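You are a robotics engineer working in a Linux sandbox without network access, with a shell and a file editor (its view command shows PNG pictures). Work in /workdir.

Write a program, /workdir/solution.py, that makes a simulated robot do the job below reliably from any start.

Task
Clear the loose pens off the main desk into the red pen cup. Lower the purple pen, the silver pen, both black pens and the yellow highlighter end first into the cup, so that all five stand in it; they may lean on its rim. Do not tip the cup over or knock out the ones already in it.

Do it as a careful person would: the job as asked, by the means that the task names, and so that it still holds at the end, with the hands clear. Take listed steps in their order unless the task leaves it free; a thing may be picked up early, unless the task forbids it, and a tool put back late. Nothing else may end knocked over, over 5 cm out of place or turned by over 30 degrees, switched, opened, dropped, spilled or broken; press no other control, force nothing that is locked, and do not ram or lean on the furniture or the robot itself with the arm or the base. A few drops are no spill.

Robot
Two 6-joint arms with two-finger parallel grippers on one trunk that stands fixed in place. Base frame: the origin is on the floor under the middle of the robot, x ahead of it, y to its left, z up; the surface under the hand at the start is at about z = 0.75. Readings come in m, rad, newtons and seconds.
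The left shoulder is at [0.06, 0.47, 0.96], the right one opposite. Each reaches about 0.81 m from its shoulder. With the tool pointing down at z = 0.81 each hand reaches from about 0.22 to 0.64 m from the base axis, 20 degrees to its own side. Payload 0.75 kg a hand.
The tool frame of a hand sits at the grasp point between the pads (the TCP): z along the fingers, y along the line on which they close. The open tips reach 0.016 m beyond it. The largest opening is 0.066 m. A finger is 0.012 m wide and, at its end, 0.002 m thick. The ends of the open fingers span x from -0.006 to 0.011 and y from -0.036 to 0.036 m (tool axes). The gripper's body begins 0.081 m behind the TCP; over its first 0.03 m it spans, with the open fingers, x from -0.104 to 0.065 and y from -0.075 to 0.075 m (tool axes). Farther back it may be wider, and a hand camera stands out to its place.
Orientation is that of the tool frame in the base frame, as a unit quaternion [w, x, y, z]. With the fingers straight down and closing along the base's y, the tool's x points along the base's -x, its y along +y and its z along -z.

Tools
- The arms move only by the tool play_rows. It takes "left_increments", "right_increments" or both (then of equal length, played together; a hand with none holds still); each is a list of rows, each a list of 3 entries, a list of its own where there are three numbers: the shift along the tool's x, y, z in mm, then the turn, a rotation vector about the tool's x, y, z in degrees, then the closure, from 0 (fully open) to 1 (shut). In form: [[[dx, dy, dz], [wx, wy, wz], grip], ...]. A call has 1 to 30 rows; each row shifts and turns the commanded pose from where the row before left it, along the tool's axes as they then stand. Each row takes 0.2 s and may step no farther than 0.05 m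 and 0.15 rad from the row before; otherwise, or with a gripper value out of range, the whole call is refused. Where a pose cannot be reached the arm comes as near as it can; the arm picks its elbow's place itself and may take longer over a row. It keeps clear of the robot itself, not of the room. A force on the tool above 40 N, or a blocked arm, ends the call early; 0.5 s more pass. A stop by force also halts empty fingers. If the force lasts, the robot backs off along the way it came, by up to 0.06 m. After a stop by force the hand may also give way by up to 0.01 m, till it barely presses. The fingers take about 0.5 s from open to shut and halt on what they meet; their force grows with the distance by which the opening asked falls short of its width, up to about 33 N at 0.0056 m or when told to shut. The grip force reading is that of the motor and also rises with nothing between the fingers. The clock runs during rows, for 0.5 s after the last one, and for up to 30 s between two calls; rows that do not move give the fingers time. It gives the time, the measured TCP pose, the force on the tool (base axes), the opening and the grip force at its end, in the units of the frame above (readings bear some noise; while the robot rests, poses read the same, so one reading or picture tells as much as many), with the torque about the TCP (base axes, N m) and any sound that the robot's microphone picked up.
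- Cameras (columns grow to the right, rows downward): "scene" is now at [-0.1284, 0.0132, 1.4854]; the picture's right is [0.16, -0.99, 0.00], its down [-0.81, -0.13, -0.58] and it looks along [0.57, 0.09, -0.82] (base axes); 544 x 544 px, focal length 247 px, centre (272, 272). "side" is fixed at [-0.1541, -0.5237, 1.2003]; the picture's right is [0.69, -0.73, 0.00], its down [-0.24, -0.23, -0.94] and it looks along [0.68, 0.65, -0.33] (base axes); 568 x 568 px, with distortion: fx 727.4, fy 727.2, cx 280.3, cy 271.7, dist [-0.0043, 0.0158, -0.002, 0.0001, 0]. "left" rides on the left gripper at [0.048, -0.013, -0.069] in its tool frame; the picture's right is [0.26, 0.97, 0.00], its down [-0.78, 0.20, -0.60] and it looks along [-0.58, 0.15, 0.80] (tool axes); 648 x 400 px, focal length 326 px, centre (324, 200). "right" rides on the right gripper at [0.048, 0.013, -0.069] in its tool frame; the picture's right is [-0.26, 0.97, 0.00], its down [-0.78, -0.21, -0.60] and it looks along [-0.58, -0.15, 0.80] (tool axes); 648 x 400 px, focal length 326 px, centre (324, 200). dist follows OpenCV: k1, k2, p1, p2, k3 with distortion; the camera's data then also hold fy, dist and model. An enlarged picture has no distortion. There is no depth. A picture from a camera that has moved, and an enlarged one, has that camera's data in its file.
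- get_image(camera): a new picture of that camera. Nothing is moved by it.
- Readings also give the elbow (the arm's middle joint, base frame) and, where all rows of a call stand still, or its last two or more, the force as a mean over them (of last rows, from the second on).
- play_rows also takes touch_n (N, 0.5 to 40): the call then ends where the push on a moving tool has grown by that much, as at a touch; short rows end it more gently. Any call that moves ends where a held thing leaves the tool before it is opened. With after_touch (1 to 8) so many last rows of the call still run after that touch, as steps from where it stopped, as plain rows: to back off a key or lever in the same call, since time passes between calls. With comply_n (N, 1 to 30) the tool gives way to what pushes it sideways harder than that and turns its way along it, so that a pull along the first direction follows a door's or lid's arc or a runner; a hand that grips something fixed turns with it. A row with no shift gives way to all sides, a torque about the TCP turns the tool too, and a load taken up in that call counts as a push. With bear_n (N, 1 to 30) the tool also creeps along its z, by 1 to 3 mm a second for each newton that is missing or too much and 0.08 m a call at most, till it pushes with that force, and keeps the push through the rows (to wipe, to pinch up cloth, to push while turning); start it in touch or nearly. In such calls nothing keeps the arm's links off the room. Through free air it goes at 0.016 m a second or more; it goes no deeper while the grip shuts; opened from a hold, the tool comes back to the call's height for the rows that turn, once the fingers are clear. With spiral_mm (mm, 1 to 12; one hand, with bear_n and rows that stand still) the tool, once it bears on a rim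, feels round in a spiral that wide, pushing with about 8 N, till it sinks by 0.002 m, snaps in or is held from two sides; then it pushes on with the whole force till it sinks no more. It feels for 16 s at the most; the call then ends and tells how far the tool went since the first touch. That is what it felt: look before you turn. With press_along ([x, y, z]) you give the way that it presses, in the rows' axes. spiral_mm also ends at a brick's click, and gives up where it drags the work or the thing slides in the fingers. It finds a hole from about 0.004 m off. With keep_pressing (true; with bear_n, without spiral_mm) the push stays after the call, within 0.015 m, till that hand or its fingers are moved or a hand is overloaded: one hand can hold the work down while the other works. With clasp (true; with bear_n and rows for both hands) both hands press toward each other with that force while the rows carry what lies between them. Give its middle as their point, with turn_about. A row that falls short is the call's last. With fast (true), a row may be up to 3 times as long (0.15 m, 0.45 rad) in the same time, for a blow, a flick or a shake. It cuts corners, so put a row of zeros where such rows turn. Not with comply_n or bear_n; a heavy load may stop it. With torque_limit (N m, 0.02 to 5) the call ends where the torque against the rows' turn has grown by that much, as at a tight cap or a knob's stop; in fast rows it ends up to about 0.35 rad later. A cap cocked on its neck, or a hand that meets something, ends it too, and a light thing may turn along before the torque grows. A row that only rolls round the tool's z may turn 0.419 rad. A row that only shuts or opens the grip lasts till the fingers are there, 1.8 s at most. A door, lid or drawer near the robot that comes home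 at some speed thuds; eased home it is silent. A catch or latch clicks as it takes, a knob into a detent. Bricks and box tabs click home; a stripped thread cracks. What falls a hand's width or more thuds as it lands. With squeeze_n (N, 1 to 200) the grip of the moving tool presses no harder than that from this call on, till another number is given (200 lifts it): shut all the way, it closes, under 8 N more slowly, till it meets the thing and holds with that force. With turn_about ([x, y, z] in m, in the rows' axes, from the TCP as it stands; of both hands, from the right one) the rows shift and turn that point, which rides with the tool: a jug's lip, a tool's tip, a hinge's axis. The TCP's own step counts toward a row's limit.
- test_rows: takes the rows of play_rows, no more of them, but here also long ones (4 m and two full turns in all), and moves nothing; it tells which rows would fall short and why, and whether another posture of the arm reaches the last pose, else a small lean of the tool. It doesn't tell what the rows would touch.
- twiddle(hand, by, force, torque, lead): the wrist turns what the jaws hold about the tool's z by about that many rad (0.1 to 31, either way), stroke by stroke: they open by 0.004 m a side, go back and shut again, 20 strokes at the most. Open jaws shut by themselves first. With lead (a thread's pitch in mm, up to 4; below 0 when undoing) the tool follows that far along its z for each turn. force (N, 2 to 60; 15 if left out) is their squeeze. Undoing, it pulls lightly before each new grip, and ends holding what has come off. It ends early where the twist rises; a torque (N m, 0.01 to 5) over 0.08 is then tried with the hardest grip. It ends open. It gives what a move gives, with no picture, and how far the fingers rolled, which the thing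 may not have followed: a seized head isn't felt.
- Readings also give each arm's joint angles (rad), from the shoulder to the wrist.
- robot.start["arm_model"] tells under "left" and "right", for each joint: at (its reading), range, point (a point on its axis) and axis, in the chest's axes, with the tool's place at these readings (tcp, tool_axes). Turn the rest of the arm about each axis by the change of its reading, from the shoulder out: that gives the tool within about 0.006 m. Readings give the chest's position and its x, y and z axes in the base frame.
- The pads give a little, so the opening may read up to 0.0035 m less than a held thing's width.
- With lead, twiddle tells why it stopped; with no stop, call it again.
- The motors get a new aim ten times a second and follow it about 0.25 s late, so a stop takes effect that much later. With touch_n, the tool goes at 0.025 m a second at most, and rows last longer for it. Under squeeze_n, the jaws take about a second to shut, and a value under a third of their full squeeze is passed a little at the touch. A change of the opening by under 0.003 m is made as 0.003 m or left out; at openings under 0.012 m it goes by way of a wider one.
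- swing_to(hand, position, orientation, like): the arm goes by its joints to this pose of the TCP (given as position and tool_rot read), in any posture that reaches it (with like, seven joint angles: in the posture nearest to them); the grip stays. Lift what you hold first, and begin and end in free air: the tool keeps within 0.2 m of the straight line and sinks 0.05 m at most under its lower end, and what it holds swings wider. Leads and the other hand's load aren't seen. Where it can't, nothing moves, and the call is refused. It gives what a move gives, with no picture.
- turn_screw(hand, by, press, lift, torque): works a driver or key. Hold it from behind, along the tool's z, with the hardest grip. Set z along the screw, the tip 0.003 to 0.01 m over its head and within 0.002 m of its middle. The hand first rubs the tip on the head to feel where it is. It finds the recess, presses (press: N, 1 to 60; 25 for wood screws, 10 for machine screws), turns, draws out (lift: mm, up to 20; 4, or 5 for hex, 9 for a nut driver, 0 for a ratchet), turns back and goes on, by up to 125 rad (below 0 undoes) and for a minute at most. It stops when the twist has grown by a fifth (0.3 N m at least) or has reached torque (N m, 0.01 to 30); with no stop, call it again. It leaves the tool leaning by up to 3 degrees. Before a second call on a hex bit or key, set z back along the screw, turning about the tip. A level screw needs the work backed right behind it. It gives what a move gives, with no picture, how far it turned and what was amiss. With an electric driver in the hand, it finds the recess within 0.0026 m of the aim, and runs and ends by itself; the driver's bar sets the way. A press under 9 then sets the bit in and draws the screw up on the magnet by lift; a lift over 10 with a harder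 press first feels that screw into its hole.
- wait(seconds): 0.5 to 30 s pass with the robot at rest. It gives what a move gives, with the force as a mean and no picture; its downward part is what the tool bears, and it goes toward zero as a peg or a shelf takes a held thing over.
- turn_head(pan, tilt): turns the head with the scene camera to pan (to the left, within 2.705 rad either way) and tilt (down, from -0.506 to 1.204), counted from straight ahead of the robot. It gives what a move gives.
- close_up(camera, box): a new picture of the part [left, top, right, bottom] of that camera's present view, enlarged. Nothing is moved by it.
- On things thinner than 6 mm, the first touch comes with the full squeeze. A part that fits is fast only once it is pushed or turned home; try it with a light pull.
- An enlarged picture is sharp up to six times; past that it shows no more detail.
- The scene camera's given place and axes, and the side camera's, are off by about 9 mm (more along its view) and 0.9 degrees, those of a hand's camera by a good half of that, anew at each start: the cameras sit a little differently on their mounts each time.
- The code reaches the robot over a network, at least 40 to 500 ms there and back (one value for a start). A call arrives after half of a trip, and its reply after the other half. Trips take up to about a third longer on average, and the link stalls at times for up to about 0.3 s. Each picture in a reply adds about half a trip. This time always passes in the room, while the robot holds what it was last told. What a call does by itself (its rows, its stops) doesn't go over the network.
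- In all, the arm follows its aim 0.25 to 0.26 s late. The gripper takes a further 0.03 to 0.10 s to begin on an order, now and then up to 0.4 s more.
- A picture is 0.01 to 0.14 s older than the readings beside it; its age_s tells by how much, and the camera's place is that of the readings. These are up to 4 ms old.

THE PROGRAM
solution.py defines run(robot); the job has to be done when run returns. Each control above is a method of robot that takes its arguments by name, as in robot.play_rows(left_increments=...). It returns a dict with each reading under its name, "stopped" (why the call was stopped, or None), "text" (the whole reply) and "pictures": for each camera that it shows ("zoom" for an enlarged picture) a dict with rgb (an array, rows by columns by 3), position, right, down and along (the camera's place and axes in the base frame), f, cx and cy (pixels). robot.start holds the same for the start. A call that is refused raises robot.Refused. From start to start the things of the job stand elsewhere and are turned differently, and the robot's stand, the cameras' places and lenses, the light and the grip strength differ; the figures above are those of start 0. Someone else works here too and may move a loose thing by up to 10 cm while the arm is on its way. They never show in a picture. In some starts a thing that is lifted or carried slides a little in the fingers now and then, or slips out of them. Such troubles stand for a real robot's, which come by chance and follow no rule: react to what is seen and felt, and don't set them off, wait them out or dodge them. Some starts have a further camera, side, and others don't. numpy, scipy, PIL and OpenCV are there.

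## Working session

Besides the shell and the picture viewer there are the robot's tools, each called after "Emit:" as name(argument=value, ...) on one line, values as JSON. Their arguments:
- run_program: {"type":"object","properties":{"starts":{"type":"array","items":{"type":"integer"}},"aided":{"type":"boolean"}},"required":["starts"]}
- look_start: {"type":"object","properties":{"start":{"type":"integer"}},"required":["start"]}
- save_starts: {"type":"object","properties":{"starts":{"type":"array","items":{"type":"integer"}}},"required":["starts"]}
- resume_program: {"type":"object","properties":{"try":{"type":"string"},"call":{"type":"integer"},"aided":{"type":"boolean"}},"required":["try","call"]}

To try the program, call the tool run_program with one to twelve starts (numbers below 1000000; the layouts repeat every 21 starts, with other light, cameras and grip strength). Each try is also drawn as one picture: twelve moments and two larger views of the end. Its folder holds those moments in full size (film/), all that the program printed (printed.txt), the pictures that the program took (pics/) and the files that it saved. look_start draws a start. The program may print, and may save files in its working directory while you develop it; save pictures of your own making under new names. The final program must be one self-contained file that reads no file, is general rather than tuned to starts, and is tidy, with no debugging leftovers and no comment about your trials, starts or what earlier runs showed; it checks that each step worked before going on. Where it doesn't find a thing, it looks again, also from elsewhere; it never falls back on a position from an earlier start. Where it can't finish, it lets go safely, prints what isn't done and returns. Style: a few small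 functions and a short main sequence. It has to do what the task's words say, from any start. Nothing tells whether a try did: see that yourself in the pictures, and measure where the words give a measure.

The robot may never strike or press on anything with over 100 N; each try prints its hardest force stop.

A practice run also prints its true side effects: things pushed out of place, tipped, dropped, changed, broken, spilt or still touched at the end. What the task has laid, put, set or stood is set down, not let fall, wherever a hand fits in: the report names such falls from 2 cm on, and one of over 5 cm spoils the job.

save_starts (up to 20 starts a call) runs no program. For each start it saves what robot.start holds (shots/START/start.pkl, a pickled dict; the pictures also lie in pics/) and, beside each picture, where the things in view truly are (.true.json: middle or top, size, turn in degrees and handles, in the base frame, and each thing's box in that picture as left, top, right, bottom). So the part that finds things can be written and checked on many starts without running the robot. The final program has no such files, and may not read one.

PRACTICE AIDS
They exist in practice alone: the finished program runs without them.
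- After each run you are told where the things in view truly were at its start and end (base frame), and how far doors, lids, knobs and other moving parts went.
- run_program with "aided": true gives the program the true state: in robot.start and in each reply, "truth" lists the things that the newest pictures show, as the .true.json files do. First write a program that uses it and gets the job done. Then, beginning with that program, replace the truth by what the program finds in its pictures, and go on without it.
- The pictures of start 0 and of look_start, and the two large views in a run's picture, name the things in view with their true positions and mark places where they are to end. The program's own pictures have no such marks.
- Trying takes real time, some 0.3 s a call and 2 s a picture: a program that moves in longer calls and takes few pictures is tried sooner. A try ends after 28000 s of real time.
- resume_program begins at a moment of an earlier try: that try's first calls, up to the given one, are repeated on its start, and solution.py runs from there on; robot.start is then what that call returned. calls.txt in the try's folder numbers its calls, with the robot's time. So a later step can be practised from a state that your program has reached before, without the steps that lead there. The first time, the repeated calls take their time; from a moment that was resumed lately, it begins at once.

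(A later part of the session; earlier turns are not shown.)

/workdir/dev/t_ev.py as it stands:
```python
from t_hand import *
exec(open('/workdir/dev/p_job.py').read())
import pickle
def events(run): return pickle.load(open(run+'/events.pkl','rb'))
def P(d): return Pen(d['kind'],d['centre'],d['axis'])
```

```bash
cd /workdir; cat dev/p_arm.py dev/p_plan.py
```

```text
"""Lower the loose pens on the desk, one by one and end first, into the red cup."""
from collections import Counter
from contextlib import suppress
from dataclasses import dataclass, replace
from itertools import product

import cv2
import numpy as np
from scipy import ndimage, optimize, spatial
from scipy.spatial.transform import Rotation

# The job. Lengths are in metres and angles in radians.
ORDER = ["purple", "silver", "black", "black", "yellow"]
PEN_SIZE = {"purple": (0.14, 0.009), "silver": (0.14, 0.009), "black": (0.14, 0.009), "yellow": (0.12, 0.013)}
DESK = 0.75
CUP_RADIUS, CUP_HEIGHT, CUP_FLOOR = 0.0375, 0.09, 0.003
SAFE_HEIGHT = DESK + 0.17
WORK_AREA = np.array([0.52, -0.03, DESK])

# The robot.
AHEAD, LEFT, UP = np.eye(3)
SIDE = {"left": 1, "right": -1}
SHOULDER = {"left": np.array([0.06, 0.47, 0.96]), "right": np.array([0.06, -0.47, 0.96])}
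MIRROR = {"left": np.array([-1.0, 1, 1, -1, 1, -1]), "right": np.ones(6)}
UPPER_ARM, FOREARM, HAND, CRANK = 0.3059, 0.3, 0.1997, 0.1974
JOINT_MIN = np.array([-3.0, -1.75, 0.40, -3.0, -1.78, -3.0])
JOINT_MAX = np.array([3.0, 1.19, 3.05, 3.0, 2.14, 3.0])
MAX_OPENING = 0.066
FINGERTIP = np.array([0.008, 0.0, 0.016])
# One finger, from its tip back: near x, far x, thickness and z, in the tool frame.
FINGER = np.array([[-0.004, 0.008, 0.002, 0.016], [-0.009, 0.011, 0.008, 0.003], [-0.012, 0.013, 0.014, -0.01],
                   [-0.015, 0.015, 0.018, -0.02], [-0.02, 0.02, 0.023, -0.035], [-0.028, 0.028, 0.027, -0.052]])


class Trouble(Exception):
    """A step did not work out as planned."""


# ---------------------------------------------------------------- geometry

def unit(v):
    return np.asarray(v, float) / np.linalg.norm(v)


def heading(angle):
    return np.array([np.cos(angle), np.sin(angle), 0.0])


def bearing(v):
    return np.arctan2(v[1], v[0])


def turn(rotvec):
    return Rotation.from_rotvec(rotvec).as_matrix()


def turn_y(a):
    return np.array([[np.cos(a), 0, np.sin(a)], [0, 1, 0], [-np.sin(a), 0, np.cos(a)]])


def turn_z(a):
    return np.array([[np.cos(a), -np.sin(a), 0], [np.sin(a), np.cos(a), 0], [0, 0, 1]])


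def frame(first, second):
    """Right-handed axes: one exactly along first, the next as near to second as can be."""
    third = unit(np.cross(first, second))
    return np.column_stack([first, np.cross(third, first), third])


def fingers_down(direction, tilt, roll=0.0):
    """Tool rotation that straddles a level direction, with the fingertips leading along it by tilt."""
    return turn(direction * roll) @ turn_z(bearing(direction)) @ turn_y(np.pi - tilt)


def forward(hand, joints):
    """Tool position and rotation for six joint angles."""
    a = joints * MIRROR[hand]
    elbow = SHOULDER[hand] + (turn_z(a[0]) @ turn_y(a[1] + CRANK))[:, 2] * UPPER_ARM
    forearm = turn_z(a[0]) @ turn_y(a[1] + a[2])
    rot = forearm @ turn_z(a[3]) @ turn_y(a[4]) @ turn_z(a[5])
    return elbow + forearm[:, 2] * FOREARM + rot[:, 2] * HAND, rot


def inverse(hand, pos, rot):
    """The posture with the wrist bent downward that reaches a tool pose, or None."""
    wrist = pos - rot[:, 2] * HAND - SHOULDER[hand]
    cos_bend = (wrist @ wrist - UPPER_ARM ** 2 - FOREARM ** 2) / (2 * UPPER_ARM * FOREARM)
    if abs(cos_bend) >= 1:
        return None
    bend = np.arccos(cos_bend)
    pitch = (np.arctan2(np.hypot(*wrist[:2]), wrist[2])
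             - np.arctan2(FOREARM * np.sin(bend), UPPER_ARM + FOREARM * cos_bend))
    m = (turn_z(bearing(wrist)) @ turn_y(pitch + bend)).T @ rot
    joints = MIRROR[hand] * [bearing(wrist), pitch - CRANK, bend + CRANK, np.arctan2(m[1, 2], m[0, 2]),
                             np.arccos(np.clip(m[2, 2], -1, 1)), np.arctan2(m[2, 1], -m[2, 0])]
    return joints if np.all(joints > JOINT_MIN) and np.all(joints < JOINT_MAX) else None


# ---------------------------------------------------------------- moving

class Arm:
    """One arm, moved in absolute poses, with the sag and friction of its soft joints offset."""

    def __init__(self, robot, hand):
        self.robot, self.hand = robot, hand
        self.closure = 0.0
        self.mount_votes = 0.0
        self.extra_sag, self.extra_friction = np.zeros((2, 6))
        self._read(robot.start)
        self.command = self.pos, self.rot

    def _read(self, reply):
        w, x, y, z = reply[self.hand + "_tool_rot"]
        self.pos = np.array(reply[self.hand + "_position"])
        self.rot = Rotation.from_quat([x, y, z, w]).as_matrix()
        self.joints = np.delete(reply[self.hand + "_joint angles"], 2)
        self.gap = reply[self.hand + "_finger_gap"]
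        if reply.get("stopped"):
            self.command = self.pos, self.rot
            raise Trouble(reply["stopped"])

    def _aim(self, joints, step):
        """The command that brings the joints to these angles while they move by step."""
        outward = heading(joints[0] * MIRROR[self.hand][0])
        lever = FOREARM * np.sin(joints[1] + joints[2]) + 0.1 * forward(self.hand, joints)[1][:, 2] @ outward
        reach = lever + UPPER_ARM * np.sin(joints[1] + CRANK)
        sag = np.array([0, 0.05 * reach, 0.016 * lever, 0, 0, 0])
        friction = np.array([0.003, 0.038 * abs(reach), 0.025 * abs(lever), 0.003, 0.004, 0.004])
        return joints - sag - self.extra_sag + (friction + self.extra_friction) * np.clip(step / 0.002, -1, 1)

    def _play(self, rows, **options):
        for first in range(0, len(rows), 30):
            self._read(self.robot.play_rows(**{self.hand + "_increments": rows[first:first + 30]}, **options))

    def _rows_to(self, aim):
        pos, rot = forward(self.hand, aim)
        shift = self.command[1].T @ (pos - self.command[0])
        spin = Rotation.from_matrix(self.command[1].T @ rot).as_rotvec()
        parts = int(max(np.linalg.norm(shift) / 0.048, np.linalg.norm(spin) / 0.145)) + 1
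        self.command = pos, rot
        return [[(turn(-spin * k / parts) @ shift * 1000 / parts).tolist(),
                 np.degrees(spin / parts).tolist(), self.closure] for k in range(parts)]

    def _still(self, count):
        return [[[0, 0, 0], [0, 0, 0], self.closure]] * count

    def _follow(self, path, learn=True):
        """Pass through these postures, and learn from what the joints then still lack."""
        if any(joints is None for joints in path) or np.abs(np.diff(path, axis=0)).max() > 1.0:
            raise Trouble("out of reach")
        steps = np.diff(path, axis=0) * (len(path) - 1)
        aims = [self._aim(joints, step) for joints, step in zip(path, [steps[0], *steps])]
        self._play([row for aim in aims for row in self._rows_to(aim)] + self._still(2))
        lack = learn * np.clip(path[-1] - self.joints, -0.008, 0.008) * (np.abs(steps[-1]) > 0.01)
        self.extra_sag -= 0.25 * lack
        self.extra_friction += 0.25 * lack * np.sign(steps[-1])

    def move(self, pos, rot=None, step=0.02):
        """Go to a pose along a straight line, by about step a row."""
        spin = np.zeros(3) if rot is None else Rotation.from_matrix(self.rot.T @ rot).as_rotvec()
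        count = int(max(np.linalg.norm(pos - self.pos) / step, np.linalg.norm(spin) / 0.1)) + 1
        self._follow([self.joints] + [inverse(self.hand, self.pos + (pos - self.pos) * s, self.rot @ turn(spin * s))
                                      for s in np.arange(1, count + 1) / count])

    def swing(self, pos, rot, tip=FINGERTIP):
        """Go to a pose by turning the joints evenly, raised wherever the tip would dip on the way."""
        goal = inverse(self.hand, pos, rot)
        if goal is None:
            raise Trouble("out of reach")
        floor = min(SAFE_HEIGHT, (pos + rot @ tip)[2])
        count = int(max(np.linalg.norm(goal - self.joints) / 0.13, np.linalg.norm(pos - self.pos) / 0.03)) + 1
        path = [self.joints]
        for joints in np.linspace(self.joints, goal, count + 1)[1:]:
            pos, rot = forward(self.hand, joints)
            raised = inverse(self.hand, pos + UP * max(0, floor - (pos + rot @ tip)[2]), rot)
            path.append(joints if raised is None else raised)
        self._follow(path)

    def descend(self, pos, rot, heights, way=UP):
        """Come down on a pose by way of these heights over it, and ease off at a touch. Gives the height reached."""
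        self.move(pos + way * heights[0], rot)
        path = [inverse(self.hand, pos + way * height, rot) for height in heights]
        lags = [0.007]
        for k, height in enumerate(heights[1:]):
            self._follow(path[k:k + 2], learn=False)
            lags.append(self.pos[2] - pos[2] - height)
            if lags[-1] > min(lags[-3:]) + 0.005:
                self._follow([self.joints + 0.001 * np.sign(path[k + 1] - path[k]), self.joints], learn=False)
                break
        return height + lags[-1]

    def rise(self, tip=FINGERTIP):
        """Go straight up until the tip is above everything on the desk."""
        lack = SAFE_HEIGHT - (self.pos + self.rot @ tip)[2]
        if lack > 0.005:
            self.move(self.pos + UP * lack)

    def grip(self, opening):
        self.closure = float(1 - opening / MAX_OPENING)
        self._play(self._still(3))

    def look(self):
        return develop(self.robot.get_image(camera=self.hand)["pictures"][self.hand])


# ---------------------------------------------------------------- planning

STUBS = {"purple": (0.025, 0.035, 0.045), "silver": (0.025, 0.035, 0.045), "black": (0.025, 0.035, 0.045),
         "yellow": (0.019, 0.027)}
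FINGER_ROOM = 0.017
HOVER = 0.15
STANDBY = 0.155


@dataclass
class Pen:
    kind: str
    centre: np.ndarray
    axis: np.ndarray

    @property
    def length(self):
        return PEN_SIZE[self.kind][0]

    @property
    def width(self):
        return PEN_SIZE[self.kind][1]

    def point(self, share):
        """A point on the axis: 0 is the end to be held, 1 the end that goes in first."""
        return self.centre + np.multiply.outer(np.asarray(share) - 0.5, self.axis) * self.length

    def moved(self, pos, rot=np.eye(3)):
        return Pen(self.kind, pos + rot @ self.centre, rot @ self.axis)

    def seen_from(self, pos, rot):
        return self.moved(-rot.T @ pos, rot.T)


@dataclass
class Scene:
    """The desk as the head camera has it."""
    cup: np.ndarray
    pens: list
    clutter: np.ndarray
    overview: dict


@dataclass
class Grasp:
    hand: str
    pen: Pen
    stub: float
    tilt: float
    roll: float

    def pose(self, back=0.0):
        """The tool pose with the fingertips on the desk astride the pen, or back from there with its end in view."""
        rot = fingers_down(self.pen.axis, self.tilt, self.roll)
        spot = self.pen.point(self.stub / self.pen.length) - UP * self.pen.width / 2
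        return spot - rot @ (FINGERTIP + [-(self.stub + 0.01) * (max(back, 0) / HOVER) ** 1.5, 0, back]), rot

    def overhead(self, back=0.0):
        pos, rot = self.pose(back)
        return pos + UP * max(0, SAFE_HEIGHT - (pos + rot @ FINGERTIP)[2]), rot

    def held(self):
        """The pen in the tool frame."""
        return self.pen.seen_from(*self.pose())


def hand_outline(opening):
    """Points on the fingers, their rail and the camera mounts, in the tool frame."""
    fingers = [(x, side * (opening / 2 + thick), z) for *xs, thick, z in FINGER for x in xs for side in (-1, 1)]
    rail = list(product((-0.02, 0.02), np.linspace(-0.075, 0.075, 7), [-0.075]))
    mounts = [(x, y, z) for y in (-0.026, 0.026) for x, z in
              ((0.04, -0.07), (0.065, -0.07), (0.065, -0.095), (-0.06, -0.09), (-0.104, -0.09), (-0.13, -0.12))]
    return np.array(fingers + rail + mounts)


def crowding(points, tops, radius, margin):
    """By how much the points come closer than margin to upright columns with these tops; a touch counts far more."""
    if not len(tops):
        return 0.0
    out = spatial.distance.cdist(points[:, :2], np.asarray(tops)[:, :2]) - radius
    over = points[:, 2:] - np.asarray(tops)[:, 2]
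    near = np.maximum(out, over) < margin
    out, over = out[near], over[near]
    clearance = np.where((out > 0) & (over > 0), np.hypot(out, over), np.maximum(out, over)).min(initial=margin)
    return margin - clearance + 4 * max(0.0, margin / 4 - clearance)


def awkwardness(hand, poses):
    """A cost that grows toward the limits of the arm; infinite if it cannot pass through the poses."""
    path = [inverse(hand, pos, rot) for pos, rot in poses]
    if any(joints is None for joints in path) or np.abs(np.diff(path, axis=0)).max() > 1.5:
        return np.inf
    room = np.minimum(path - JOINT_MIN, JOINT_MAX - path).min(axis=0)
    straight_wrist = np.maximum(0.45 - np.array(path)[:, 4], 0).max()
    return 8 * np.maximum([0, 0.1, 0.45, 0.9, 0.2, 0.3] - room, 0).sum() + 8 * straight_wrist


def standing_position(held, rot, cup):
    """Where the tool is when the held pen stands on the cup's floor and crosses the middle of its mouth."""
    return cup + UP * CUP_FLOOR + 0.075 * (rot @ held.axis) * [1, 1, 0] - rot @ held.point(1)


def plan_insertion(hand, held, scene, offset=0.0):
    """Cost and tool rotation for standing a held pen in the cup from the side.

    Its top is to lean away from the head and from the hand that comes last, which leaves room for the pens to come.
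    """
    last = max(scene.pens, key=lambda pen: ORDER.index(pen.kind))
    best = np.radians([75, 12, np.copysign(6, SIDE[hand] * (last.centre[1] - scene.cup[1]))])
    options, outline = [], hand_outline(held.width)
    for angles in np.radians(list(product([55, 65, 75, 85, 95], [12, 6, 0, -8], [-6, 0, 6, 15]))):
        approach, (lean, pitch) = heading(-SIDE[hand] * angles[0]), np.tan(angles[1:])
        rot = frame(unit(-UP - AHEAD * lean - approach * pitch), approach) @ frame(held.axis, UP).T
        pos = standing_position(held, rot, scene.cup)
        cost = awkwardness(hand, [(pos + offset - rot @ held.axis * back + AHEAD * slack, rot)
                                  for back, slack in ((STANDBY, 0.012), (0.07, 0), (-0.025, 0))])
        if cost < np.inf:
            points = pos + outline @ rot.T
            cost += (np.abs(angles - best) @ [2, 8, 9] + 300 * crowding(points, scene.clutter, 0.005, 0.015)
                     + 300 * max(0, DESK + 0.035 - points[:, 2].min())
                     + 50 * crowding(points, [scene.cup + UP * (CUP_HEIGHT - 0.006)], CUP_RADIUS, 0.008))
        options.append((cost, rot))
    return min(options, key=lambda option: option[0])


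def collision_cost(points, scene):
    """A cost for coming near the cup, the pens that stand in it or the other things on the desk."""
    return (400 * crowding(points, [scene.cup + UP * CUP_HEIGHT], CUP_RADIUS, 0.02)
            + 200 * crowding(points, [scene.cup + [0.015, 0, 0.135]], 0.048, 0.015)
            + 300 * crowding(points, scene.clutter, 0.003, 0.012))


def grasp_cost(grasp, scene):
    pos, rot = grasp.pose()
    poses = [grasp.overhead(HOVER), grasp.pose(HOVER), grasp.pose(0.06), grasp.pose(-0.015), grasp.overhead()]
    cost = awkwardness(grasp.hand, poses)
    if cost == np.inf:
        return cost
    outline = hand_outline(grasp.pen.width + FINGER_ROOM) @ rot.T
    points = np.vstack([outline + grasp.pose(back)[0] for back in (0, 0.025, 0.06, 0.1)]
                       + [outline + pos + 0.04 * UP, hand_outline(MAX_OPENING) @ rot.T + grasp.pose(HOVER)[0]])
    others = [point + 0.006 * UP for pen in scene.pens if np.any(pen.centre != grasp.pen.centre)
              for point in pen.point(np.linspace(0, 1, 30))]
    return (cost + 4 * abs(grasp.tilt - np.radians(30)) + 60 * grasp.roll ** 2 + 100 * grasp.stub
            + 3 * np.linalg.norm(pos - SHOULDER[grasp.hand])
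            + collision_cost(points, scene) + 300 * crowding(points, others, 0.006, 0.005))


def plan_lift(grasp, scene):
    """The shift that takes a gripped pen up and, as far as there is room, in from the desk's front edge."""
    pos, rot = grasp.pose()
    load = np.vstack([pos + hand_outline(grasp.pen.width) @ rot.T, grasp.pen.point(np.linspace(0, 1, 15))])
    wanted, options = np.clip(scene.cup[0] + 0.03 - pos[0], 0, 0.15), []
    for share, aside in product((1, 0.7, 0.4, 0), (0, 0.04, -0.04, 0.08, -0.08)):
        shift = np.array([share * wanted, aside, SAFE_HEIGHT - DESK])
        points = np.vstack([load + shift * part for part in np.linspace(0.1, 1, 10)])
        options.append((awkwardness(grasp.hand, [(pos, rot), (pos + shift, rot)]) + collision_cost(points, scene)
                        + 25 * (1 - share) * wanted + 8 * abs(aside), shift))
    return min(options, key=lambda option: option[0])[1]


def plan_grasp(kind, scene, failed):
    """The pen, the hand, the place on the pen and the lean of the fingers that leave the most room."""
    options = []
    for pen, hand, way, tilt in product(scene.pens, SIDE, (1, -1), np.radians([10, 20, 30, 38])):
        if pen.kind == kind:
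            grasps = [Grasp(hand, replace(pen, axis=way * pen.axis), stub, tilt, roll)
                      for stub in STUBS[kind] for roll in np.radians([0, -7, 7, -13, 13])]
            repeats = sum(1 + (old.tilt == tilt) for old in failed
                          if old.hand == hand and np.linalg.norm(old.pen.point(0) - grasps[0].pen.point(0)) < 0.02)
            shared = plan_insertion(hand, grasps[0].held(), scene)[0] / 2 + 1.2 * repeats
            options += [(shared + grasp_cost(grasp, scene), grasp) for grasp in grasps]
    cost, grasp = min(options, key=lambda option: option[0])
    if cost == np.inf:
        raise Trouble("neither hand reaches it")
    return grasp


def lookout_pose(hand, x=0.38):
    """Out of the head camera's way, with the hand's own camera on the middle of the desk."""
    pos = np.array([x, 0.34 * SIDE[hand], DESK + 0.29])
    return pos, fingers_down(heading(bearing(WORK_AREA - pos)), np.radians(18))
```

```bash
cd /workdir; cat dev/p_see.py
```

```text
# ---------------------------------------------------------------- seeing

CELL = 0.001
# Weights on log red, green and blue under which such a pen exceeds the desk by about 1, and a shadow does not.
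COLOUR_KEY = {"purple": (2.4, -5, 2.6), "silver": (-24, 40, -16), "black": (-0.4, -0.4, -0.4), "yellow": (0.3, 1.3, -1.6)}
RING = np.array([heading(angle) for angle in np.linspace(0, 2 * np.pi, 48, endpoint=False)])
MOUNT_SHIFTS = np.array([(x, y, 0) for x, y in product(np.arange(-0.01, 0.0101, 0.0005), repeat=2)])


def project(picture, points):
    rays = points - picture["position"]
    flat = np.stack([rays @ picture["right"], rays @ picture["down"]], axis=-1)
    return [picture["cx"], picture["cy"]] + picture["f"] * flat / np.maximum(rays @ picture["along"], 1e-3)[..., None]


def develop(picture):
    """Add the logarithm of the colours, in which light and exposure are mere offsets."""
    return {**picture, "log": np.log(cv2.GaussianBlur(picture["rgb"].astype(np.float32), (0, 0), 0.7) + 12)}


def sample(picture, pixels):
    """Log colours at a grid of pixel places; NaN where the picture does not show them."""
    return cv2.remap(picture["log"], (pixels - 0.5).astype(np.float32), None, cv2.INTER_LINEAR,
                     borderValue=(np.nan,) * 3)


class Head:
    """The head camera, turned to the desk, with enlarged views of any part of it."""

    def __init__(self, robot):
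        self.robot = robot
        robot.turn_head(pan=0, tilt=0.85)
        self.view = robot.get_image(camera="scene")["pictures"]["scene"]

    def look(self, centre, reach):
        half = self.view["f"] * reach / ((centre - self.view["position"]) @ self.view["along"])
        box = np.tile(project(self.view, centre).round(), 2) + round(half) * np.array([-1, -1, 1, 1])
        return develop(self.robot.close_up(camera="scene", box=box.astype(int).tolist())["pictures"]["zoom"])


def grid(centre, axis, side, reach):
    """Points of a plane: rows step along axis and columns along side, as far as reach says."""
    rows, columns = (np.arange(-round(r / CELL), round(r / CELL) + 1) * CELL for r in reach)
    return centre + rows[:, None, None] * axis + columns[:, None] * side


def finger_outline(arm, side):
    """The edge of one finger as its own camera sees it, in the base frame."""
    outline = np.array([(0.015, 0.018, -0.02), (0.008, 0.0015, 0.016), (-0.004, 0, 0.016), (-0.015, 0.003, -0.02)])
    return arm.pos + (outline + [0, arm.gap / 2, 0]) * [1, side, 1] @ arm.rot.T


def align_to_fingers(picture, arm):
    """Correct the place of a hand camera by where its fingers appear, and blank the fingers out."""
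    shifts = MOUNT_SHIFTS @ arm.rot.T
    for side, first in product((-1, 1), (0, 2)):
        edge = project(picture, np.linspace(*finger_outline(arm, side)[first:first + 2], 14) - shifts[:, None])
        outward = -2 * side * unit(edge[0, -1] - edge[0, 0])[::-1] * [1, -1]
        step = (sample(picture, edge + outward) - sample(picture, edge - outward)).mean(axis=2)
        arm.mount_votes = arm.mount_votes + np.nan_to_num(step).clip(-0.3, 0.6).mean(axis=1)
    picture = {**picture, "position": picture["position"] + shifts[np.argmax(arm.mount_votes)]}
    hidden = np.zeros(picture["log"].shape[:2], np.uint8)
    for side in (-1, 1):
        a, b, c, d = project(picture, finger_outline(arm, side))
        cv2.fillPoly(hidden, [np.int32([b + 6 * (a - b), b, c, c + 6 * (d - c)])], 1)
    picture["log"][cv2.dilate(hidden, np.ones((7, 7))) > 0] = np.nan
    return picture


def stand_out(values):
    """By how much each place exceeds its surroundings, from 0 to 1; NaN stays NaN."""
    levels = np.uint8(np.clip(128 + 20 * np.nan_to_num(values - np.nanmedian(values)), 0, 255))
    return np.clip((np.float32(levels) - cv2.medianBlur(levels, 35)) / 20, 0, 1) + 0 * values


def bar_kernel(length, width, angle):
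    """Weights that average over a bar at this angle to the columns, less the strips beside it."""
    steps = np.arange(-round(length / 2 / CELL) - 12, round(length / 2 / CELL) + 13) * CELL
    along = np.abs(steps[:, None] * np.cos(angle) + steps * np.sin(angle))
    across = np.abs(steps * np.cos(angle) - steps[:, None] * np.sin(angle))
    bar = np.clip((width / 2 - across) / CELL + 0.5, 0, 1) * (along < length / 2)
    flanks = np.clip((0.003 - np.abs(across - width / 2 - 0.006)) / CELL + 0.5, 0, 1) * (along < length / 2)
    return np.float32(bar / bar.sum() - flanks / flanks.sum())


def bar_scores(evidence, length, width, angles):
    """For each place, the score and the angle of the best bar centred there."""
    scores = np.array([cv2.filter2D(np.nan_to_num(evidence), -1, bar_kernel(length, width, angle),
                                    borderType=cv2.BORDER_CONSTANT) for angle in angles])
    return scores.max(axis=0), angles[scores.argmax(axis=0)]


def bar_start(evidence, cell, angle, width):
    """Where the bar through a cell begins, measured from that cell, and whether that beginning shows."""
    steps = np.arange(-100, 101)
    offsets = np.linspace(-1, 1, 13) * (width / 2 + 0.005) / CELL
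    rows = cell[0] + steps[:, None] * np.cos(angle) - offsets * np.sin(angle)
    columns = cell[1] + steps[:, None] * np.sin(angle) + offsets * np.cos(angle)
    strip = ndimage.map_coordinates(evidence, [rows, columns], order=1, cval=np.nan)
    profile = np.sort(strip[:, 3:10], axis=1)[:, 3:].mean(axis=1) - np.nan_to_num(np.fmin(strip[:, 0], strip[:, -1]))
    gains = np.cumsum(np.nan_to_num(profile - 0.4 * np.nanpercentile(profile, 80)))
    last = np.argmax(gains - np.minimum.accumulate(gains))
    first = last - np.argmin(gains[last::-1])
    return steps[first] * CELL, first > 3 and np.isfinite(profile[first - 3])


def colour_evidence(colours, kind):
    evidence, dark = (stand_out(colours @ np.float32(COLOUR_KEY[key])) for key in (kind, "black"))
    if kind == "black":
        return ndimage.grey_closing(np.nan_to_num(dark) ** 2, 5) + 0 * dark
    return evidence * (1 - dark) if kind == "silver" else evidence


def edge_evidence(picture, pixels):
    """Where sharp upright edges lie close together, as along a shiny pen and unlike along its shadow."""
    smooth = cv2.GaussianBlur(picture["log"], (3, 9), 0)
    detail = cv2.GaussianBlur(np.abs(smooth - cv2.GaussianBlur(smooth, (7, 1), 0)), (5, 5), 0)
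    detail = sample({"log": detail}, pixels).mean(axis=2)
    evidence = np.clip(np.nan_to_num(detail - 2 * np.nanmedian(detail)) / 0.012, 0, 1)
    return ndimage.grey_closing(evidence, (1, 7)) + 0 * detail


def best_bar(evidence, points, centre, reach, pen, swing):
    """Score, cell and angle of the bar that best fits part of a pen, the nearer to centre the better."""
    scores, angles = bar_scores(evidence, 0.6 * pen.length, pen.width, np.arange(-swing, swing + 0.01, 0.02))
    away = np.linalg.norm(points - centre, axis=2) / reach
    cell = np.unravel_index(np.argmax(scores * (1 - 0.3 * away ** 2).clip(0)), scores.shape)
    return scores[cell], cell, angles[cell]


def trace_lying(picture, pen, slack):
    """Find a lying pen near where it is expected, by the half that is to be held."""
    points = grid(pen.point(0.3), pen.axis, np.cross(UP, pen.axis), (0.075 + slack, 0.03 + slack))
    pixels = project(picture, points)
    by_colour, by_edges = {"silver": (0, 1), "black": (1, 0.7)}.get(pen.kind, (1, 0))
    evidence = np.maximum(by_colour * colour_evidence(sample(picture, pixels), pen.kind),
                          by_edges * edge_evidence(picture, pixels))
    score, cell, angle = best_bar(evidence, points, pen.point(0.3), slack, pen, swing=0.24)
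    axis = turn(UP * angle) @ pen.axis
    first, end_shows = bar_start(evidence, cell, angle, pen.width)
    first = first + 0.002 if end_shows else min(first, (pen.point(0) - points[cell]) @ axis)
    found = Pen(pen.kind, points[cell] + axis * (first + pen.length / 2), axis)
    if score < 0.25 or np.linalg.norm(found.point(0) - pen.point(0)) > slack + 0.015:
        raise Trouble("the pen is not where it was")
    return found


def trace_held(picture, before, pen, normal):
    """Find the hanging pen, as a bar in the plane of the finger pads that an earlier picture lacks."""
    side = np.cross(normal, pen.axis)
    points = grid(pen.point(0.7), -pen.axis, side, (0.125, 0.08))
    now = sample(picture, project(picture, points))
    change = now - sample(before, project(before, points))
    change = np.abs(change - np.nanmedian(change, axis=(0, 1))).max(axis=2)
    scale = 8 if pen.kind == "silver" else 3
    contrast = np.max([stand_out(sign * scale * now[..., k]) for sign in (1, -1) for k in (0, 2)], axis=0)
    evidence = np.minimum(contrast, scale * change)
    score, cell, angle = best_bar(evidence, points, pen.point(0.7), 0.06, pen, swing=0.6)
    if score < 0.25:
        raise Trouble("the held pen is not in sight")
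    axis = pen.axis * np.cos(angle) - side * np.sin(angle)
    known = (pen.point(1) - points[cell]) @ axis
    tip = points[cell] + axis * np.clip(-bar_start(evidence, cell, angle, pen.width)[0], known - 0.012, known + 0.045)
    ray = unit(tip - picture["position"])
    return Pen(pen.kind, tip + ray * ((pen.point(1) - tip) @ ray) - axis * pen.length / 2, axis)


def red_pixels(picture, radius):
    """The pixel places of the reddest spot of this radius, out to its glossy edges."""
    excess = picture["log"][..., :1] - picture["log"][..., 1:]
    core = ndimage.binary_opening(excess.min(axis=2) > 0.5, iterations=2)
    middle = np.unravel_index(cv2.GaussianBlur(np.float32(core), (0, 0), radius).argmax(), core.shape)
    core &= np.linalg.norm(np.indices(core.shape).T - middle, axis=2).T < 2.4 * radius
    if core.sum() < 0.4 * radius ** 2:
        raise Trouble("the cup is not in sight")
    away = ndimage.distance_transform_edt(~core) / radius
    excess = excess - np.nanmedian(excess[(away > 0.3) & (away < 1)], axis=0)
    return np.argwhere(ndimage.binary_opening((excess > [0.33, 0.25]).all(axis=2)) & (away < 0.3))[:, ::-1]


def cylinder(radius, height):
    return np.vstack([RING * radius, RING * radius + UP * height])


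def locate_cup(picture, guess, by_rim=False):
    """The middle of the cup's base, fitted to the lower half of its red outline or, from above, to its rim."""
    radius = picture["f"] * CUP_RADIUS / ((guess + UP * CUP_HEIGHT / 2 - picture["position"]) @ picture["along"])
    upward = unit(project(picture, guess + UP * CUP_HEIGHT) - project(picture, guess))
    directions = RING[RING[:, :2] @ (upward if by_rim else -upward) > -0.2, :2]
    extent = (red_pixels(picture, radius) @ directions.T).max(axis=0) + np.abs(directions).max(axis=1) / 2

    def misfit(place):
        return (project(picture, [*place, DESK] + cylinder(CUP_RADIUS, CUP_HEIGHT)) @ directions.T).max(axis=0) - extent

    rough = optimize.least_squares(misfit, guess[:2]).x
    fit = optimize.least_squares(misfit, rough, loss="soft_l1", f_scale=0.5, x_scale=0.01)
    if np.median(np.abs(fit.fun)) > 0.12 * radius:
        raise Trouble("the red outline is not that of the upright cup")
    return np.array([*fit.x, DESK])


DESK_GRID = grid(WORK_AREA + 0.005 * UP, AHEAD, LEFT, (0.25, 0.43))


def desk_map(pictures, cup):
    """Log colours of the desk top as if from above; NaN where the cup and the pens in it may hide the desk."""
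    merged = np.nan
    for picture in pictures:
        hidden = np.zeros(picture["log"].shape[:2], np.uint8)
        cv2.fillConvexPoly(hidden, cv2.convexHull(np.int32(project(picture, cup + cylinder(0.041, 0.14)))), 1)
        shown = {"log": np.where(hidden[..., None], np.nan, picture["log"])}
        merged = np.where(np.isnan(merged), sample(shown, project(picture, DESK_GRID)), merged)
    return merged


def find_leads(colours):
    """Where dark lines run out of sight or on for longer than a pen, as cables do."""
    dark = stand_out(colours @ np.float32(COLOUR_KEY["black"]))
    lines = ndimage.label(dark > 0.7)[0]
    spans = [np.hypot(rows.stop - rows.start, columns.stop - columns.start) for rows, columns in ndimage.find_objects(lines)]
    seeds = (np.array([0, *spans])[lines] * CELL > 0.19) | ndimage.binary_dilation(np.isnan(dark), iterations=3, border_value=1)
    return ndimage.binary_dilation(np.isin(lines, lines[seeds & (lines > 0)]), iterations=4)


def take_bars(layers, kind, expected, most):
    """Pens that fit a layer of evidence, each with the cells it covers. Any more than expected have to show plainly."""
    found = []
    while len(found) < most:
        scores, angles = np.stack([bar_scores(layer, *PEN_SIZE[kind], np.radians(np.arange(0, 180, 4)))
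                                   for layer in layers], axis=1)
        scores[:, np.abs(DESK_GRID[..., 0] - WORK_AREA[0]) > 0.2] = 0
        best = np.unravel_index(scores.argmax(), scores.shape)
        if scores[best] < (0.3 if len(found) < expected else 0.5):
            break
        pen = Pen(kind, DESK_GRID[best[1:]], heading(angles[best]))
        along, _, across = np.moveaxis(np.abs((DESK_GRID - pen.centre) @ frame(pen.axis, UP)), 2, 0)
        found.append((pen, (along < pen.length / 2 + 0.008) & (across < pen.width / 2 + 0.004)))
        layers = layers * ~found[-1][1]
    return found


def find_pens(colours, expected):
    """The loose pens on a map of the desk. Silver and black are told apart by comparison, as both may glint."""
    pens, free = [], ~find_leads(colours)
    for kind in ("yellow", "purple"):
        for pen, cells in take_bars([colour_evidence(colours, kind)], kind, expected.count(kind), 1):
            pens.append(pen)
            free &= ~cells
    silver, black = (np.nan_to_num(colour_evidence(colours, kind)) * free for kind in ("silver", "black"))
    found = take_bars([silver, black], "black", expected.count("black") + expected.count("silver"), 3)
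    paleness = [(silver - black)[cells].mean() for _, cells in found]
    if len(found) > expected.count("black") or (found and "silver" in expected and max(paleness) > -0.05):
        found[np.argmax(paleness)][0].kind = "silver"
    return pens + [pen for pen, _ in found]


def find_clutter(colours, eye):
    """Points on top of the bulky things: those paler in tint than the desk, and dark ones, taken to be taller."""
    tint, shade = (colours @ np.float32(COLOUR_KEY[key]) for key in ("silver", "black"))
    tint = cv2.blur(np.nan_to_num(tint - np.nanmedian(tint)), (9, 9)).clip(0)
    pale = cv2.morphologyEx(tint, cv2.MORPH_TOPHAT, np.ones((201, 1))) > 0.45
    dark = (shade - np.nanmedian(shade) > 0.65) & (DESK_GRID[..., 0] > WORK_AREA[0] - 0.05)
    pale, dark = (DESK_GRID[::8, ::8][ndimage.binary_opening(mask, np.ones((size, size)))[::8, ::8]]
                  for mask, size in ((pale, 35), (dark, 21)))
    return np.vstack([pale + 0.04 * UP, dark + 0.07 * UP, dark + 0.07 * (eye - dark) / (eye[2] - DESK)])
```

```bash
cd /workdir; cat dev/p_job.py; cat dev/logger.py
```

```text
# ---------------------------------------------------------------- the job

DESK_STEPS = [0.024, 0.013, 0.009, 0.005, 0.001, -0.003, -0.007, -0.011]
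CUP_STEPS = [0.125, 0.1, 0.088, 0.076, 0.064, 0.054, 0.044, 0.036, 0.028, 0.02, 0.012, 0.006, 0,
             -0.006, -0.012, -0.018, -0.024]
TRIES = 6


def sight_cup(head, cup):
    """A picture of the cup and the space above it, and where the cup stands in that picture."""
    picture = head.look(cup + 0.12 * UP, 0.2)
    return picture, locate_cup(picture, cup)


def park(arm, x=0.38):
    pos, rot = lookout_pose(arm.hand, x)
    if arm.closure:
        arm.grip(MAX_OPENING)
    if np.linalg.norm(arm.pos - pos) > 0.03:
        arm.swing(pos, rot)


def survey(head, arms, to_do):
    """Clear the view and map the desk."""
    for arm in arms.values():
        park(arm)
    overview, cup = sight_cup(head, locate_cup(head.look(WORK_AREA, 0.3), WORK_AREA))
    colours = desk_map([head.look(WORK_AREA + LEFT * y, 0.25) for y in (0.2, -0.2)], cup)
    return Scene(cup, find_pens(colours, to_do), find_clutter(colours, overview["position"]), overview)


def search(arms, scene, kind):
    """Look with the hands' cameras for a pen that the head does not see."""
    for x, arm in product((0.38, 0.56), arms.values()):
        park(arm, x)
        picture = align_to_fingers(arm.look(), arm)
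        park(arm)
        with suppress(Trouble):
            picture["position"] = picture["position"] + scene.cup - locate_cup(picture, scene.cup, by_rim=True)
        pens = [pen for pen in find_pens(desk_map([picture], scene.cup), [kind]) if pen.kind == kind]
        if pens:
            return pens
    raise Trouble("it is not in sight")


def rehearse(head, arm, held, scene):
    """Take the empty hand to where it will lower the pen. Gives how much farther on it has the cup than the head."""
    rot, offset = plan_insertion(arm.hand, held, scene)[1], np.zeros(3)
    for _ in range(3):
        arm.swing(standing_position(held, rot, scene.cup + offset) + 0.11 * UP - 0.025 * rot[:, 2], rot)
        last, offset = offset, locate_cup(align_to_fingers(arm.look(), arm), scene.cup, by_rim=True) - scene.cup
        if np.linalg.norm(sight_cup(head, scene.cup)[1] - scene.cup) > 0.008 or np.linalg.norm(offset) > 0.06:
            raise Trouble("the cup is not where it was")
        if np.linalg.norm(offset - last) < 0.015:
            return offset
    raise Trouble("the hand does not see the cup steadily")


def close_in(arm, grasp, back, slack, trust=1.0):
    """Go to a distance from the pen and correct the grasp by the hand's camera, until the pen is where it is thought."""
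    for _ in range(3):
        arm.move(*grasp.pose(back))
        pen = trace_lying(align_to_fingers(arm.look(), arm), grasp.pen, slack)
        shift = pen.point(0) - grasp.pen.point(0)
        grasp = replace(grasp, pen=pen.moved((trust - 1) * shift))
        if abs(shift @ pen.axis) < slack and abs(np.cross(shift, pen.axis)[2]) < 0.6 * slack:
            return grasp
    raise Trouble("the pen does not stay in its place")


def pinch(arm, width):
    """Nearly close the fingers, seat them on the desk so that they reach well down the pen's sides, and squeeze."""
    arm.grip(width + 0.005)
    arm.move(arm.pos - 0.003 * UP)
    arm.grip(0)
    if not -0.002 < arm.gap - width < 0.004:
        raise Trouble("the fingers did not close on the pen")


def pick(arm, grasp):
    """Close in on the pen by sight, feel for the desk and grip. Gives the grasp as it was made."""
    arm.swing(*grasp.overhead(HOVER))
    grasp = close_in(arm, grasp, HOVER, 0.035, trust=0.6)
    arm.grip(grasp.pen.width + FINGER_ROOM)
    grasp = close_in(arm, grasp, 0.06, 0.018)
    for _ in range(3):
        grasp = close_in(arm, grasp, 0.028, 0.01)
        height = max(arm.descend(*grasp.pose(), DESK_STEPS), DESK + 0.002 - grasp.pen.centre[2])
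        grasp = replace(grasp, pen=trace_lying(align_to_fingers(arm.look(), arm), grasp.pen.moved(UP * height), 0.014))
        along, _, across = np.abs((grasp.pose()[0] - arm.pos) @ frame(grasp.pen.axis, UP))
        if along < 0.009 and across < 0.006:
            pinch(arm, grasp.pen.width)
            return grasp
    raise Trouble("the fingers did not come down astride the pen")


def sight_held(head, arm, held, rot, offset, scene):
    """Hold the pen upright beside the cup. Gives it in the tool frame as the head sees it, and updates the cup's place."""
    arm.rise(held.point(1))
    beside = scene.cup + offset + [0.03, 0.06 * SIDE[arm.hand], STANDBY]
    arm.swing(standing_position(held, rot, beside), rot, held.point(1))
    if arm.gap < held.width - 0.005:
        raise Trouble("the pen slipped out")
    picture, scene.cup = sight_cup(head, scene.cup)
    pos = arm.pos - offset
    return trace_held(picture, scene.overview, held.moved(pos, arm.rot), arm.rot[:, 1]).seen_from(pos, arm.rot)


def stand_up(head, arm, held, offset, scene):
    """Turn the hand until the pen hangs as planned. Gives the pen in the tool frame and the tool's rotation."""
    for _ in range(4):
        cost, rot = plan_insertion(arm.hand, held, scene, offset)
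        if cost > 15:
            break
        last, held = held, sight_held(head, arm, held, rot, offset, scene)
        if held.axis @ last.axis > np.cos(np.radians(8)):
            return held, rot
    raise Trouble("the pen cannot be stood up as it is held")


def insert(head, arm, held, offset, scene):
    """Lower the pen along its length until it stands in the cup; where something is in the way, try beside that."""
    for x, y, allowed in ((0, 0, 0.02), (0.01, 0.008, 0.02), (-0.005, -0.011, 0.03), (-0.008, 0.008, 0.04)):
        held, rot = stand_up(head, arm, held, offset, scene)
        pos, way = standing_position(held, rot, scene.cup + offset + [x, y, 0]), rot @ held.axis / (rot @ held.axis)[2]
        arm.move(pos + way * STANDBY, rot)
        height = arm.descend(pos, rot, CUP_STEPS, way)
        if height < allowed and np.linalg.norm(sight_cup(head, scene.cup)[1] - scene.cup) < 0.02:
            arm.grip(held.width + 0.01)
            arm.move(arm.pos - 0.05 * arm.rot[:, 2], step=0.01)
            return
        arm.move(pos + way * STANDBY, rot)
    raise Trouble("the pen does not go down into the cup")


def put_back(arm, grasp):
    """Lay a held pen down where it came from, going on after a stop as long as the fingers still hold it."""
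    for _ in range(4):
        with suppress(Trouble):
            if arm.closure == 1 and arm.gap > 0.003:
                arm.rise(grasp.held().point(1))
                arm.swing(*grasp.overhead(), grasp.held().point(1))
                arm.descend(*grasp.pose(), [0.05, *DESK_STEPS])
            return


def stow(head, arm, grasp, scene):
    """Take one pen from the desk to the cup. If that fails, the pen goes back and the hand ends clear."""
    lift, offset = plan_lift(grasp, scene), rehearse(head, arm, grasp.held(), scene)
    try:
        grasp = pick(arm, replace(grasp, pen=grasp.pen.moved(offset)))
        try:
            held = grasp.pen.seen_from(arm.pos, arm.rot)
            arm.move(arm.pos + lift)
            insert(head, arm, held, offset, scene)
        except Trouble:
            put_back(arm, grasp)
            raise
    finally:
        if arm.closure == 1:
            arm.grip(grasp.pen.width + FINGER_ROOM)
        arm.rise()


def run(robot):
    head, arms = Head(robot), {hand: Arm(robot, hand) for hand in SIDE}
    to_do, given_up, tried, setbacks = list(ORDER), [], [], 0
    for _ in range(24):
        try:
            scene = survey(head, arms, to_do)
            to_do += (Counter(pen.kind for pen in scene.pens) - Counter(to_do + given_up)).elements()
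            if not to_do:
                break
            if to_do[0] not in [pen.kind for pen in scene.pens]:
                scene.pens += search(arms, scene, to_do[0])
            tried.append(plan_grasp(to_do[0], scene, tried))
            stow(head, arms[tried[-1].hand], tried[-1], scene)
            to_do, setbacks = to_do[1:], 0
        except (Trouble, robot.Refused) as trouble:
            print(f"{to_do[0] if to_do else 'last look'}: {trouble}")
            setbacks += 1
            if setbacks == TRIES:
                given_up, to_do, setbacks = given_up + to_do[:1], to_do[1:], 0
    print("Not in the cup: " + ", ".join(given_up + to_do) if given_up + to_do else "All five pens stand in the cup.")
import sys as _sys, pickle as _pickle, traceback as _tb
np.set_printoptions(precision=3,suppress=True,linewidth=220)
_DBG=open('dbg.txt','w')
def dbg(*a): print(*a,file=_DBG,flush=True)
class Logged:
    def __init__(s,robot):
        s._r=robot; s.start=robot.start; s.Refused=robot.Refused; s.log=[]; s.truth=[]; s.npic=0; s.events=[]; s.score=0
        s._add('start',{},robot.start,'')
    def _add(s,name,kw,r,tag):
        q={k:v for k,v in r.items() if k not in('pictures','text')}
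        if 'sound' in r.get('text','').lower() or 'thud' in r.get('text','').lower(): dbg('   sound:',[l for l in r['text'].split('\n') if 'sound' in l.lower() or 'thud' in l.lower()])
        q['pictures']={c:{k:v for k,v in p.items() if k!='rgb'} for c,p in r.get('pictures',{}).items()}
        s.log.append((name,kw,q,{'tag':tag}))
    def __getattr__(s,name):
        if name.startswith('_') or name=='kinds': raise AttributeError(name)
        f=getattr(s._r,name)
        def g(**kw):
            r=f(**kw); fr=_sys._getframe(1)
            while fr.f_code.co_name in('look','sight_cup','w','<listcomp>','<dictcomp>','<genexpr>','_play','_follow'): fr=fr.f_back
            s._add(name,kw,r,fr.f_code.co_name)
            if r.get('pictures'):
                s.npic+=1
                if 'truth' in r: s.truth=r['truth']
            return r
        return g
def _slim(x):
    if isinstance(x,Arm): return dict(hand=x.hand,pos=x.pos,rot=x.rot,gap=x.gap,joints=x.joints)
    if isinstance(x,Pen): return dict(kind=x.kind,centre=x.centre,axis=x.axis)
    if isinstance(x,Grasp): return dict(hand=x.hand,pen=_slim(x.pen),stub=x.stub,tilt=x.tilt,roll=x.roll)
    if isinstance(x,Scene): return dict(cup=x.cup.copy(),pens=_slim(x.pens))
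    if isinstance(x,(list,tuple)): return [_slim(v) for v in x]
    if isinstance(x,(float,int,str,bool,np.generic)) or (isinstance(x,np.ndarray) and x.size<50): return x
    return None
_R=[None]
def _watch(name):
    if name not in globals(): return
    f=globals()[name]
    def w(*a,**k):
        R=_R[0]; args=_slim(a); n0=len(R.log)
        try: r=f(*a,**k)
        except Trouble as e:
            R.events.append((name,n0,len(R.log),args,str(e),None)); dbg(f'  !{name} call {len(R.log)-1} pic {R.npic-1}: {str(e)[:110]}'); raise
        R.events.append((name,n0,len(R.log),args,None,_slim(r))); _show(name,R,a,r); return r
    globals()[name]=w
def _tp(R): return [t for t in R.truth if t['name'] in('pen','highlighter')]
def _tc(R): return next((t for t in R.truth if t['name']=='pen cup'),None)
def _mm(v): return (np.asarray(v)*1e3).round().astype(int).tolist()
def _incup(R):
    c=_tc(R); return [(_mm((np.array(t['centre'])-c['centre'])[:2]),_mm(t['foot_top_z'][0]-0.753)) for t in _tp(R) if t['centre'][2]>0.775] if c else ''
def _show(name,R,a,r):
    if name=='plan_grasp': dbg(f'PLAN {r.pen.kind} {r.hand} stub {r.stub*1e3:.0f} tilt {np.degrees(r.tilt):.0f} roll {np.degrees(r.roll):.0f} at {r.pen.point(0)[:2]} az {np.degrees(bearing(r.pen.axis)):.0f} cost {grasp_cost(r,a[1]):.1f} call {len(R.log)}')
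    if name=='best_bar': R.score=r[0]
    if name=='trace_lying': _DBG.write(f' |p{R.npic-1} {R.score:.2f}{_mm((r.point(0)-a[1].point(0))@frame(a[1].axis,np.cross(UP,a[1].axis)))[:2]} {np.degrees(np.cross(a[1].axis,r.axis)[2]):.0f}d')
    if name=='plan_lift': _DBG.write(f'   lift {_mm(r[:2])}')
    if name=='rehearse': dbg(f'   offset {_mm(r)} p{R.npic-2}')
    if name=='descend':
        f=[l[2] for l in R.log if 'left_position' in l[2]][-1][a[0].hand+'_ft_force']; _DBG.write(f' |down {r*1e3:.0f} {_mm(a[0].pos-a[1])} F{f[2]:.0f}')
    if name=='pinch':
        L=[l[2] for l in R.log if 'left_position' in l[2]][-4:]; h=a[0].hand; dbg(f' |seat {[round((l[h+"_position"][2]-L[0][h+"_position"][2])*1e3,1) for l in L[1:]]} F{L[2][h+"_ft_force"][2]:.0f} gap {a[0].gap}')
    if name=='sight_held':
        arm=a[1]; p=r.moved(arm.pos-a[4],arm.rot); e=a[2].moved(arm.pos-a[4],arm.rot); c=_tc(R); s=''; cup=a[5].cup
        if c and _tp(R):
            t=max(_tp(R),key=lambda t:t['centre'][2]); s=f'err {_mm(p.centre-cup-(np.array(t["centre"])-[*c["centre"][:2],DESK]))}'
        dbg(f'   p{R.npic-1} held {R.score:.2f} d {_mm(p.point(1)-e.point(1))} tip {_mm(p.point(1)-cup)} axis {p.axis.round(2)} {s}')
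    if name=='insert': dbg(' |released',_incup(R))
    if name=='search': dbg('SEARCH',r)
    if name=='survey':
        sc=r; c=_tc(R); dbg(f'{name.upper()} t {[l[2]["t"] for l in R.log if "t" in l[2]][-1]:.0f} cup {_mm(sc.cup[:2])}',''.join(p.kind[0] for p in sc.pens),*(['true',_mm(c['centre'][:2]),_incup(R)] if c else []))
for _n in('plan_grasp','best_bar','trace_lying','rehearse','plan_lift','pick','pinch','sight_held','insert','survey','put_back','search','stow','let_go'): _watch(_n)
descend=Arm.descend; _watch('descend'); Arm.descend=descend
_run=run
def run(robot):
    r=_R[0]=Logged(robot)
    try: _run(r)
    except Exception: dbg(_tb.format_exc()); raise
    finally:
        _pickle.dump(r.log,open('log.pkl','wb')); _pickle.dump(r.events,open('events.pkl','wb'))
```

```bash
cd /workdir/dev; cat rp.py; echo ------; cat t_m6.py; echo ------; cat t_m3.py; ls -la /tmp/*.pkl; ls ../runs | head -100 | tr '\n' ' '
```

```text
"""Replay helpers on logged runs."""
from t_ev import *
import glob,types
from PIL import Image
def pic(p): return develop({**{k:(np.array(v) if isinstance(v,list) else v) for k,v in p.items()},'rgb':np.array(Image.open(p['file']).convert('RGB'))})
def maps(run):
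    log=load(run,False); seen=set()
    for name,a,b,args,err,r in events(run):
        if name=='survey' and r:
            t=[l[2]['t'] for l in log[:b] if 't' in l[2]][-1]
            if t in seen: continue
            seen.add(t); yield b,r,desk_map([pic(log[i][2]['pictures']['zoom']) for i in(b-2,b-1)],r['cup']),log[b-1][2].get('truth')
def show(c): return np.nan_to_num(np.exp(c)-12).clip(0,255).astype(np.uint8)[::-1,::-1,::-1].copy()
def grey(e): return np.repeat(np.uint8(np.nan_to_num(np.float32(e))*255)[::-1,::-1,None],3,2)
def hand_views(run):
    log=load(run,False); arms={h:types.SimpleNamespace(hand=h,mount_votes=0.0) for h in SIDE}; ev={a-1:(args,err,r) for name,a,b,args,err,r in events(run) if name=='trace_lying'}; k=-1
    for i,(name,kw,r,n) in enumerate(log):
        if 'left_position' in r:
            for h,a in arms.items():
                w,x,y,z=r[h+'_tool_rot']; a.pos=np.array(r[h+'_position']); a.rot=Rotation.from_quat([x,y,z,w]).as_matrix(); a.gap=r[h+'_finger_gap']
        if i: k+=len(r['pictures'])
        if name=='get_image' and kw['camera'] in SIDE:
            h=kw['camera']; yield k,n['tag'],align_to_fingers(pic(r['pictures'][h]),arms[h]),arms[h],ev.get(i)
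------
from rp import *
cv2.setNumThreads(1)
D=pickle.load(open('/tmp/maps2.pkl','rb'))[int(sys.argv[1])::2]; F=[]; S=[]
_tb=take_bars; G=find_pens.__globals__; keep={}
def tb(layers,kind,expected,most):
    r=_tb(layers,kind,expected,most); keep['l']=layers; keep['f']=r; return r
G['take_bars']=tb
for tag,c,K in D:
    c=np.float32(c); t=time.time(); pens=find_pens(c,ORDER); t=time.time()-t; K=[Pen(*k) for k in K]
    err=[min([np.linalg.norm((p.centre-k.centre)[:2]) for p in pens if k.kind==p.kind],default=9) for k in K]
    if max(err)>0.02 or len(pens)!=5: print(tag,len(pens),np.round(err,3))
    silver,black=keep['l']; F.append((*sorted(round(float((silver-black)[m].mean()),2) for _,m in keep['f'])[-2:],tag))
    cl=find_clutter(c,np.array([-0.128,0.013,1.485])); d=cl[cl[:,2]>0.81]
    if len(d) and d[:,1].min()<0.25: print(tag,'dark',len(d),d.min(0).round(2),d.max(0).round(2))
print(t,'second',sorted(F)[-3:],'first',sorted(F,key=lambda f:f[1])[:3])
------
from rp import *
run=sys.argv[1]; k=int(sys.argv[2])
for j,(b,r,c,T) in enumerate(maps(run)):
    if j==k:
        im=show(c); ims=[im]+[grey(colour_evidence(c,kind)) for kind in('silver','black')]+[grey(find_leads(c))]
        for p in find_pens(c,ORDER):
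            print(p)
        cv2.imwrite('../v/a.png',np.vstack([np.hstack(ims[:2]),np.hstack(ims[2:])])); break
-rw-r--r-- 1 agent agent    393159 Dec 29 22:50 /tmp/cups.pkl
-rw-r--r-- 1 agent agent     13209 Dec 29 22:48 /tmp/dz.pkl
-rw-r--r-- 1 agent agent    308495 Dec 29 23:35 /tmp/hcups.pkl
-rw-r--r-- 1 agent agent 649449937 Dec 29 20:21 /tmp/lying.pkl
-rw-r--r-- 1 agent agent  77663905 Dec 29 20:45 /tmp/maps.pkl
-rw-r--r-- 1 agent agent 176030188 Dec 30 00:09 /tmp/maps2.pkl
-rw-r--r-- 1 agent agent 322780595 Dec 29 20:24 /tmp/silver.pkl
-rw-r--r-- 1 agent agent 255974923 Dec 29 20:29 /tmp/surv.pkl
003_start0 004_start0 005_start0 006_start0 006_start1 006_start3 006_start5 007_start0 007_start3 008_start19 009_start2 009_start4 009_start7 009_start9 010_start16 010_start2 010_start4 010_start6 010_start7 010_start9 011_start42 011_start43 011_start44 011_start45 011_start46 011_start47 011_start48 011_start49 011_start50 011_start51 011_start52 011_start53 012_start54 012_start55 012_start56 012_start57 012_start58 012_start59 012_start60 012_start61 012_start62 013_start108 013_start114 013_start118 013_start121 014_start108 014_start114 014_start118 014_start119 014_start121 014_start123 015_start107 015_start109 015_start115 015_start116 015_start120 015_start124 015_start125 015_start142 016_start126 016_start128 016_start130 016_start136 016_start141 016_start145 016_start146 016_start163 017_start147 017_start148 017_start149 017_start152 017_start153 017_start154 017_start155 017_start157 017_start159 017_start161 017_start164 017_start166 
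```

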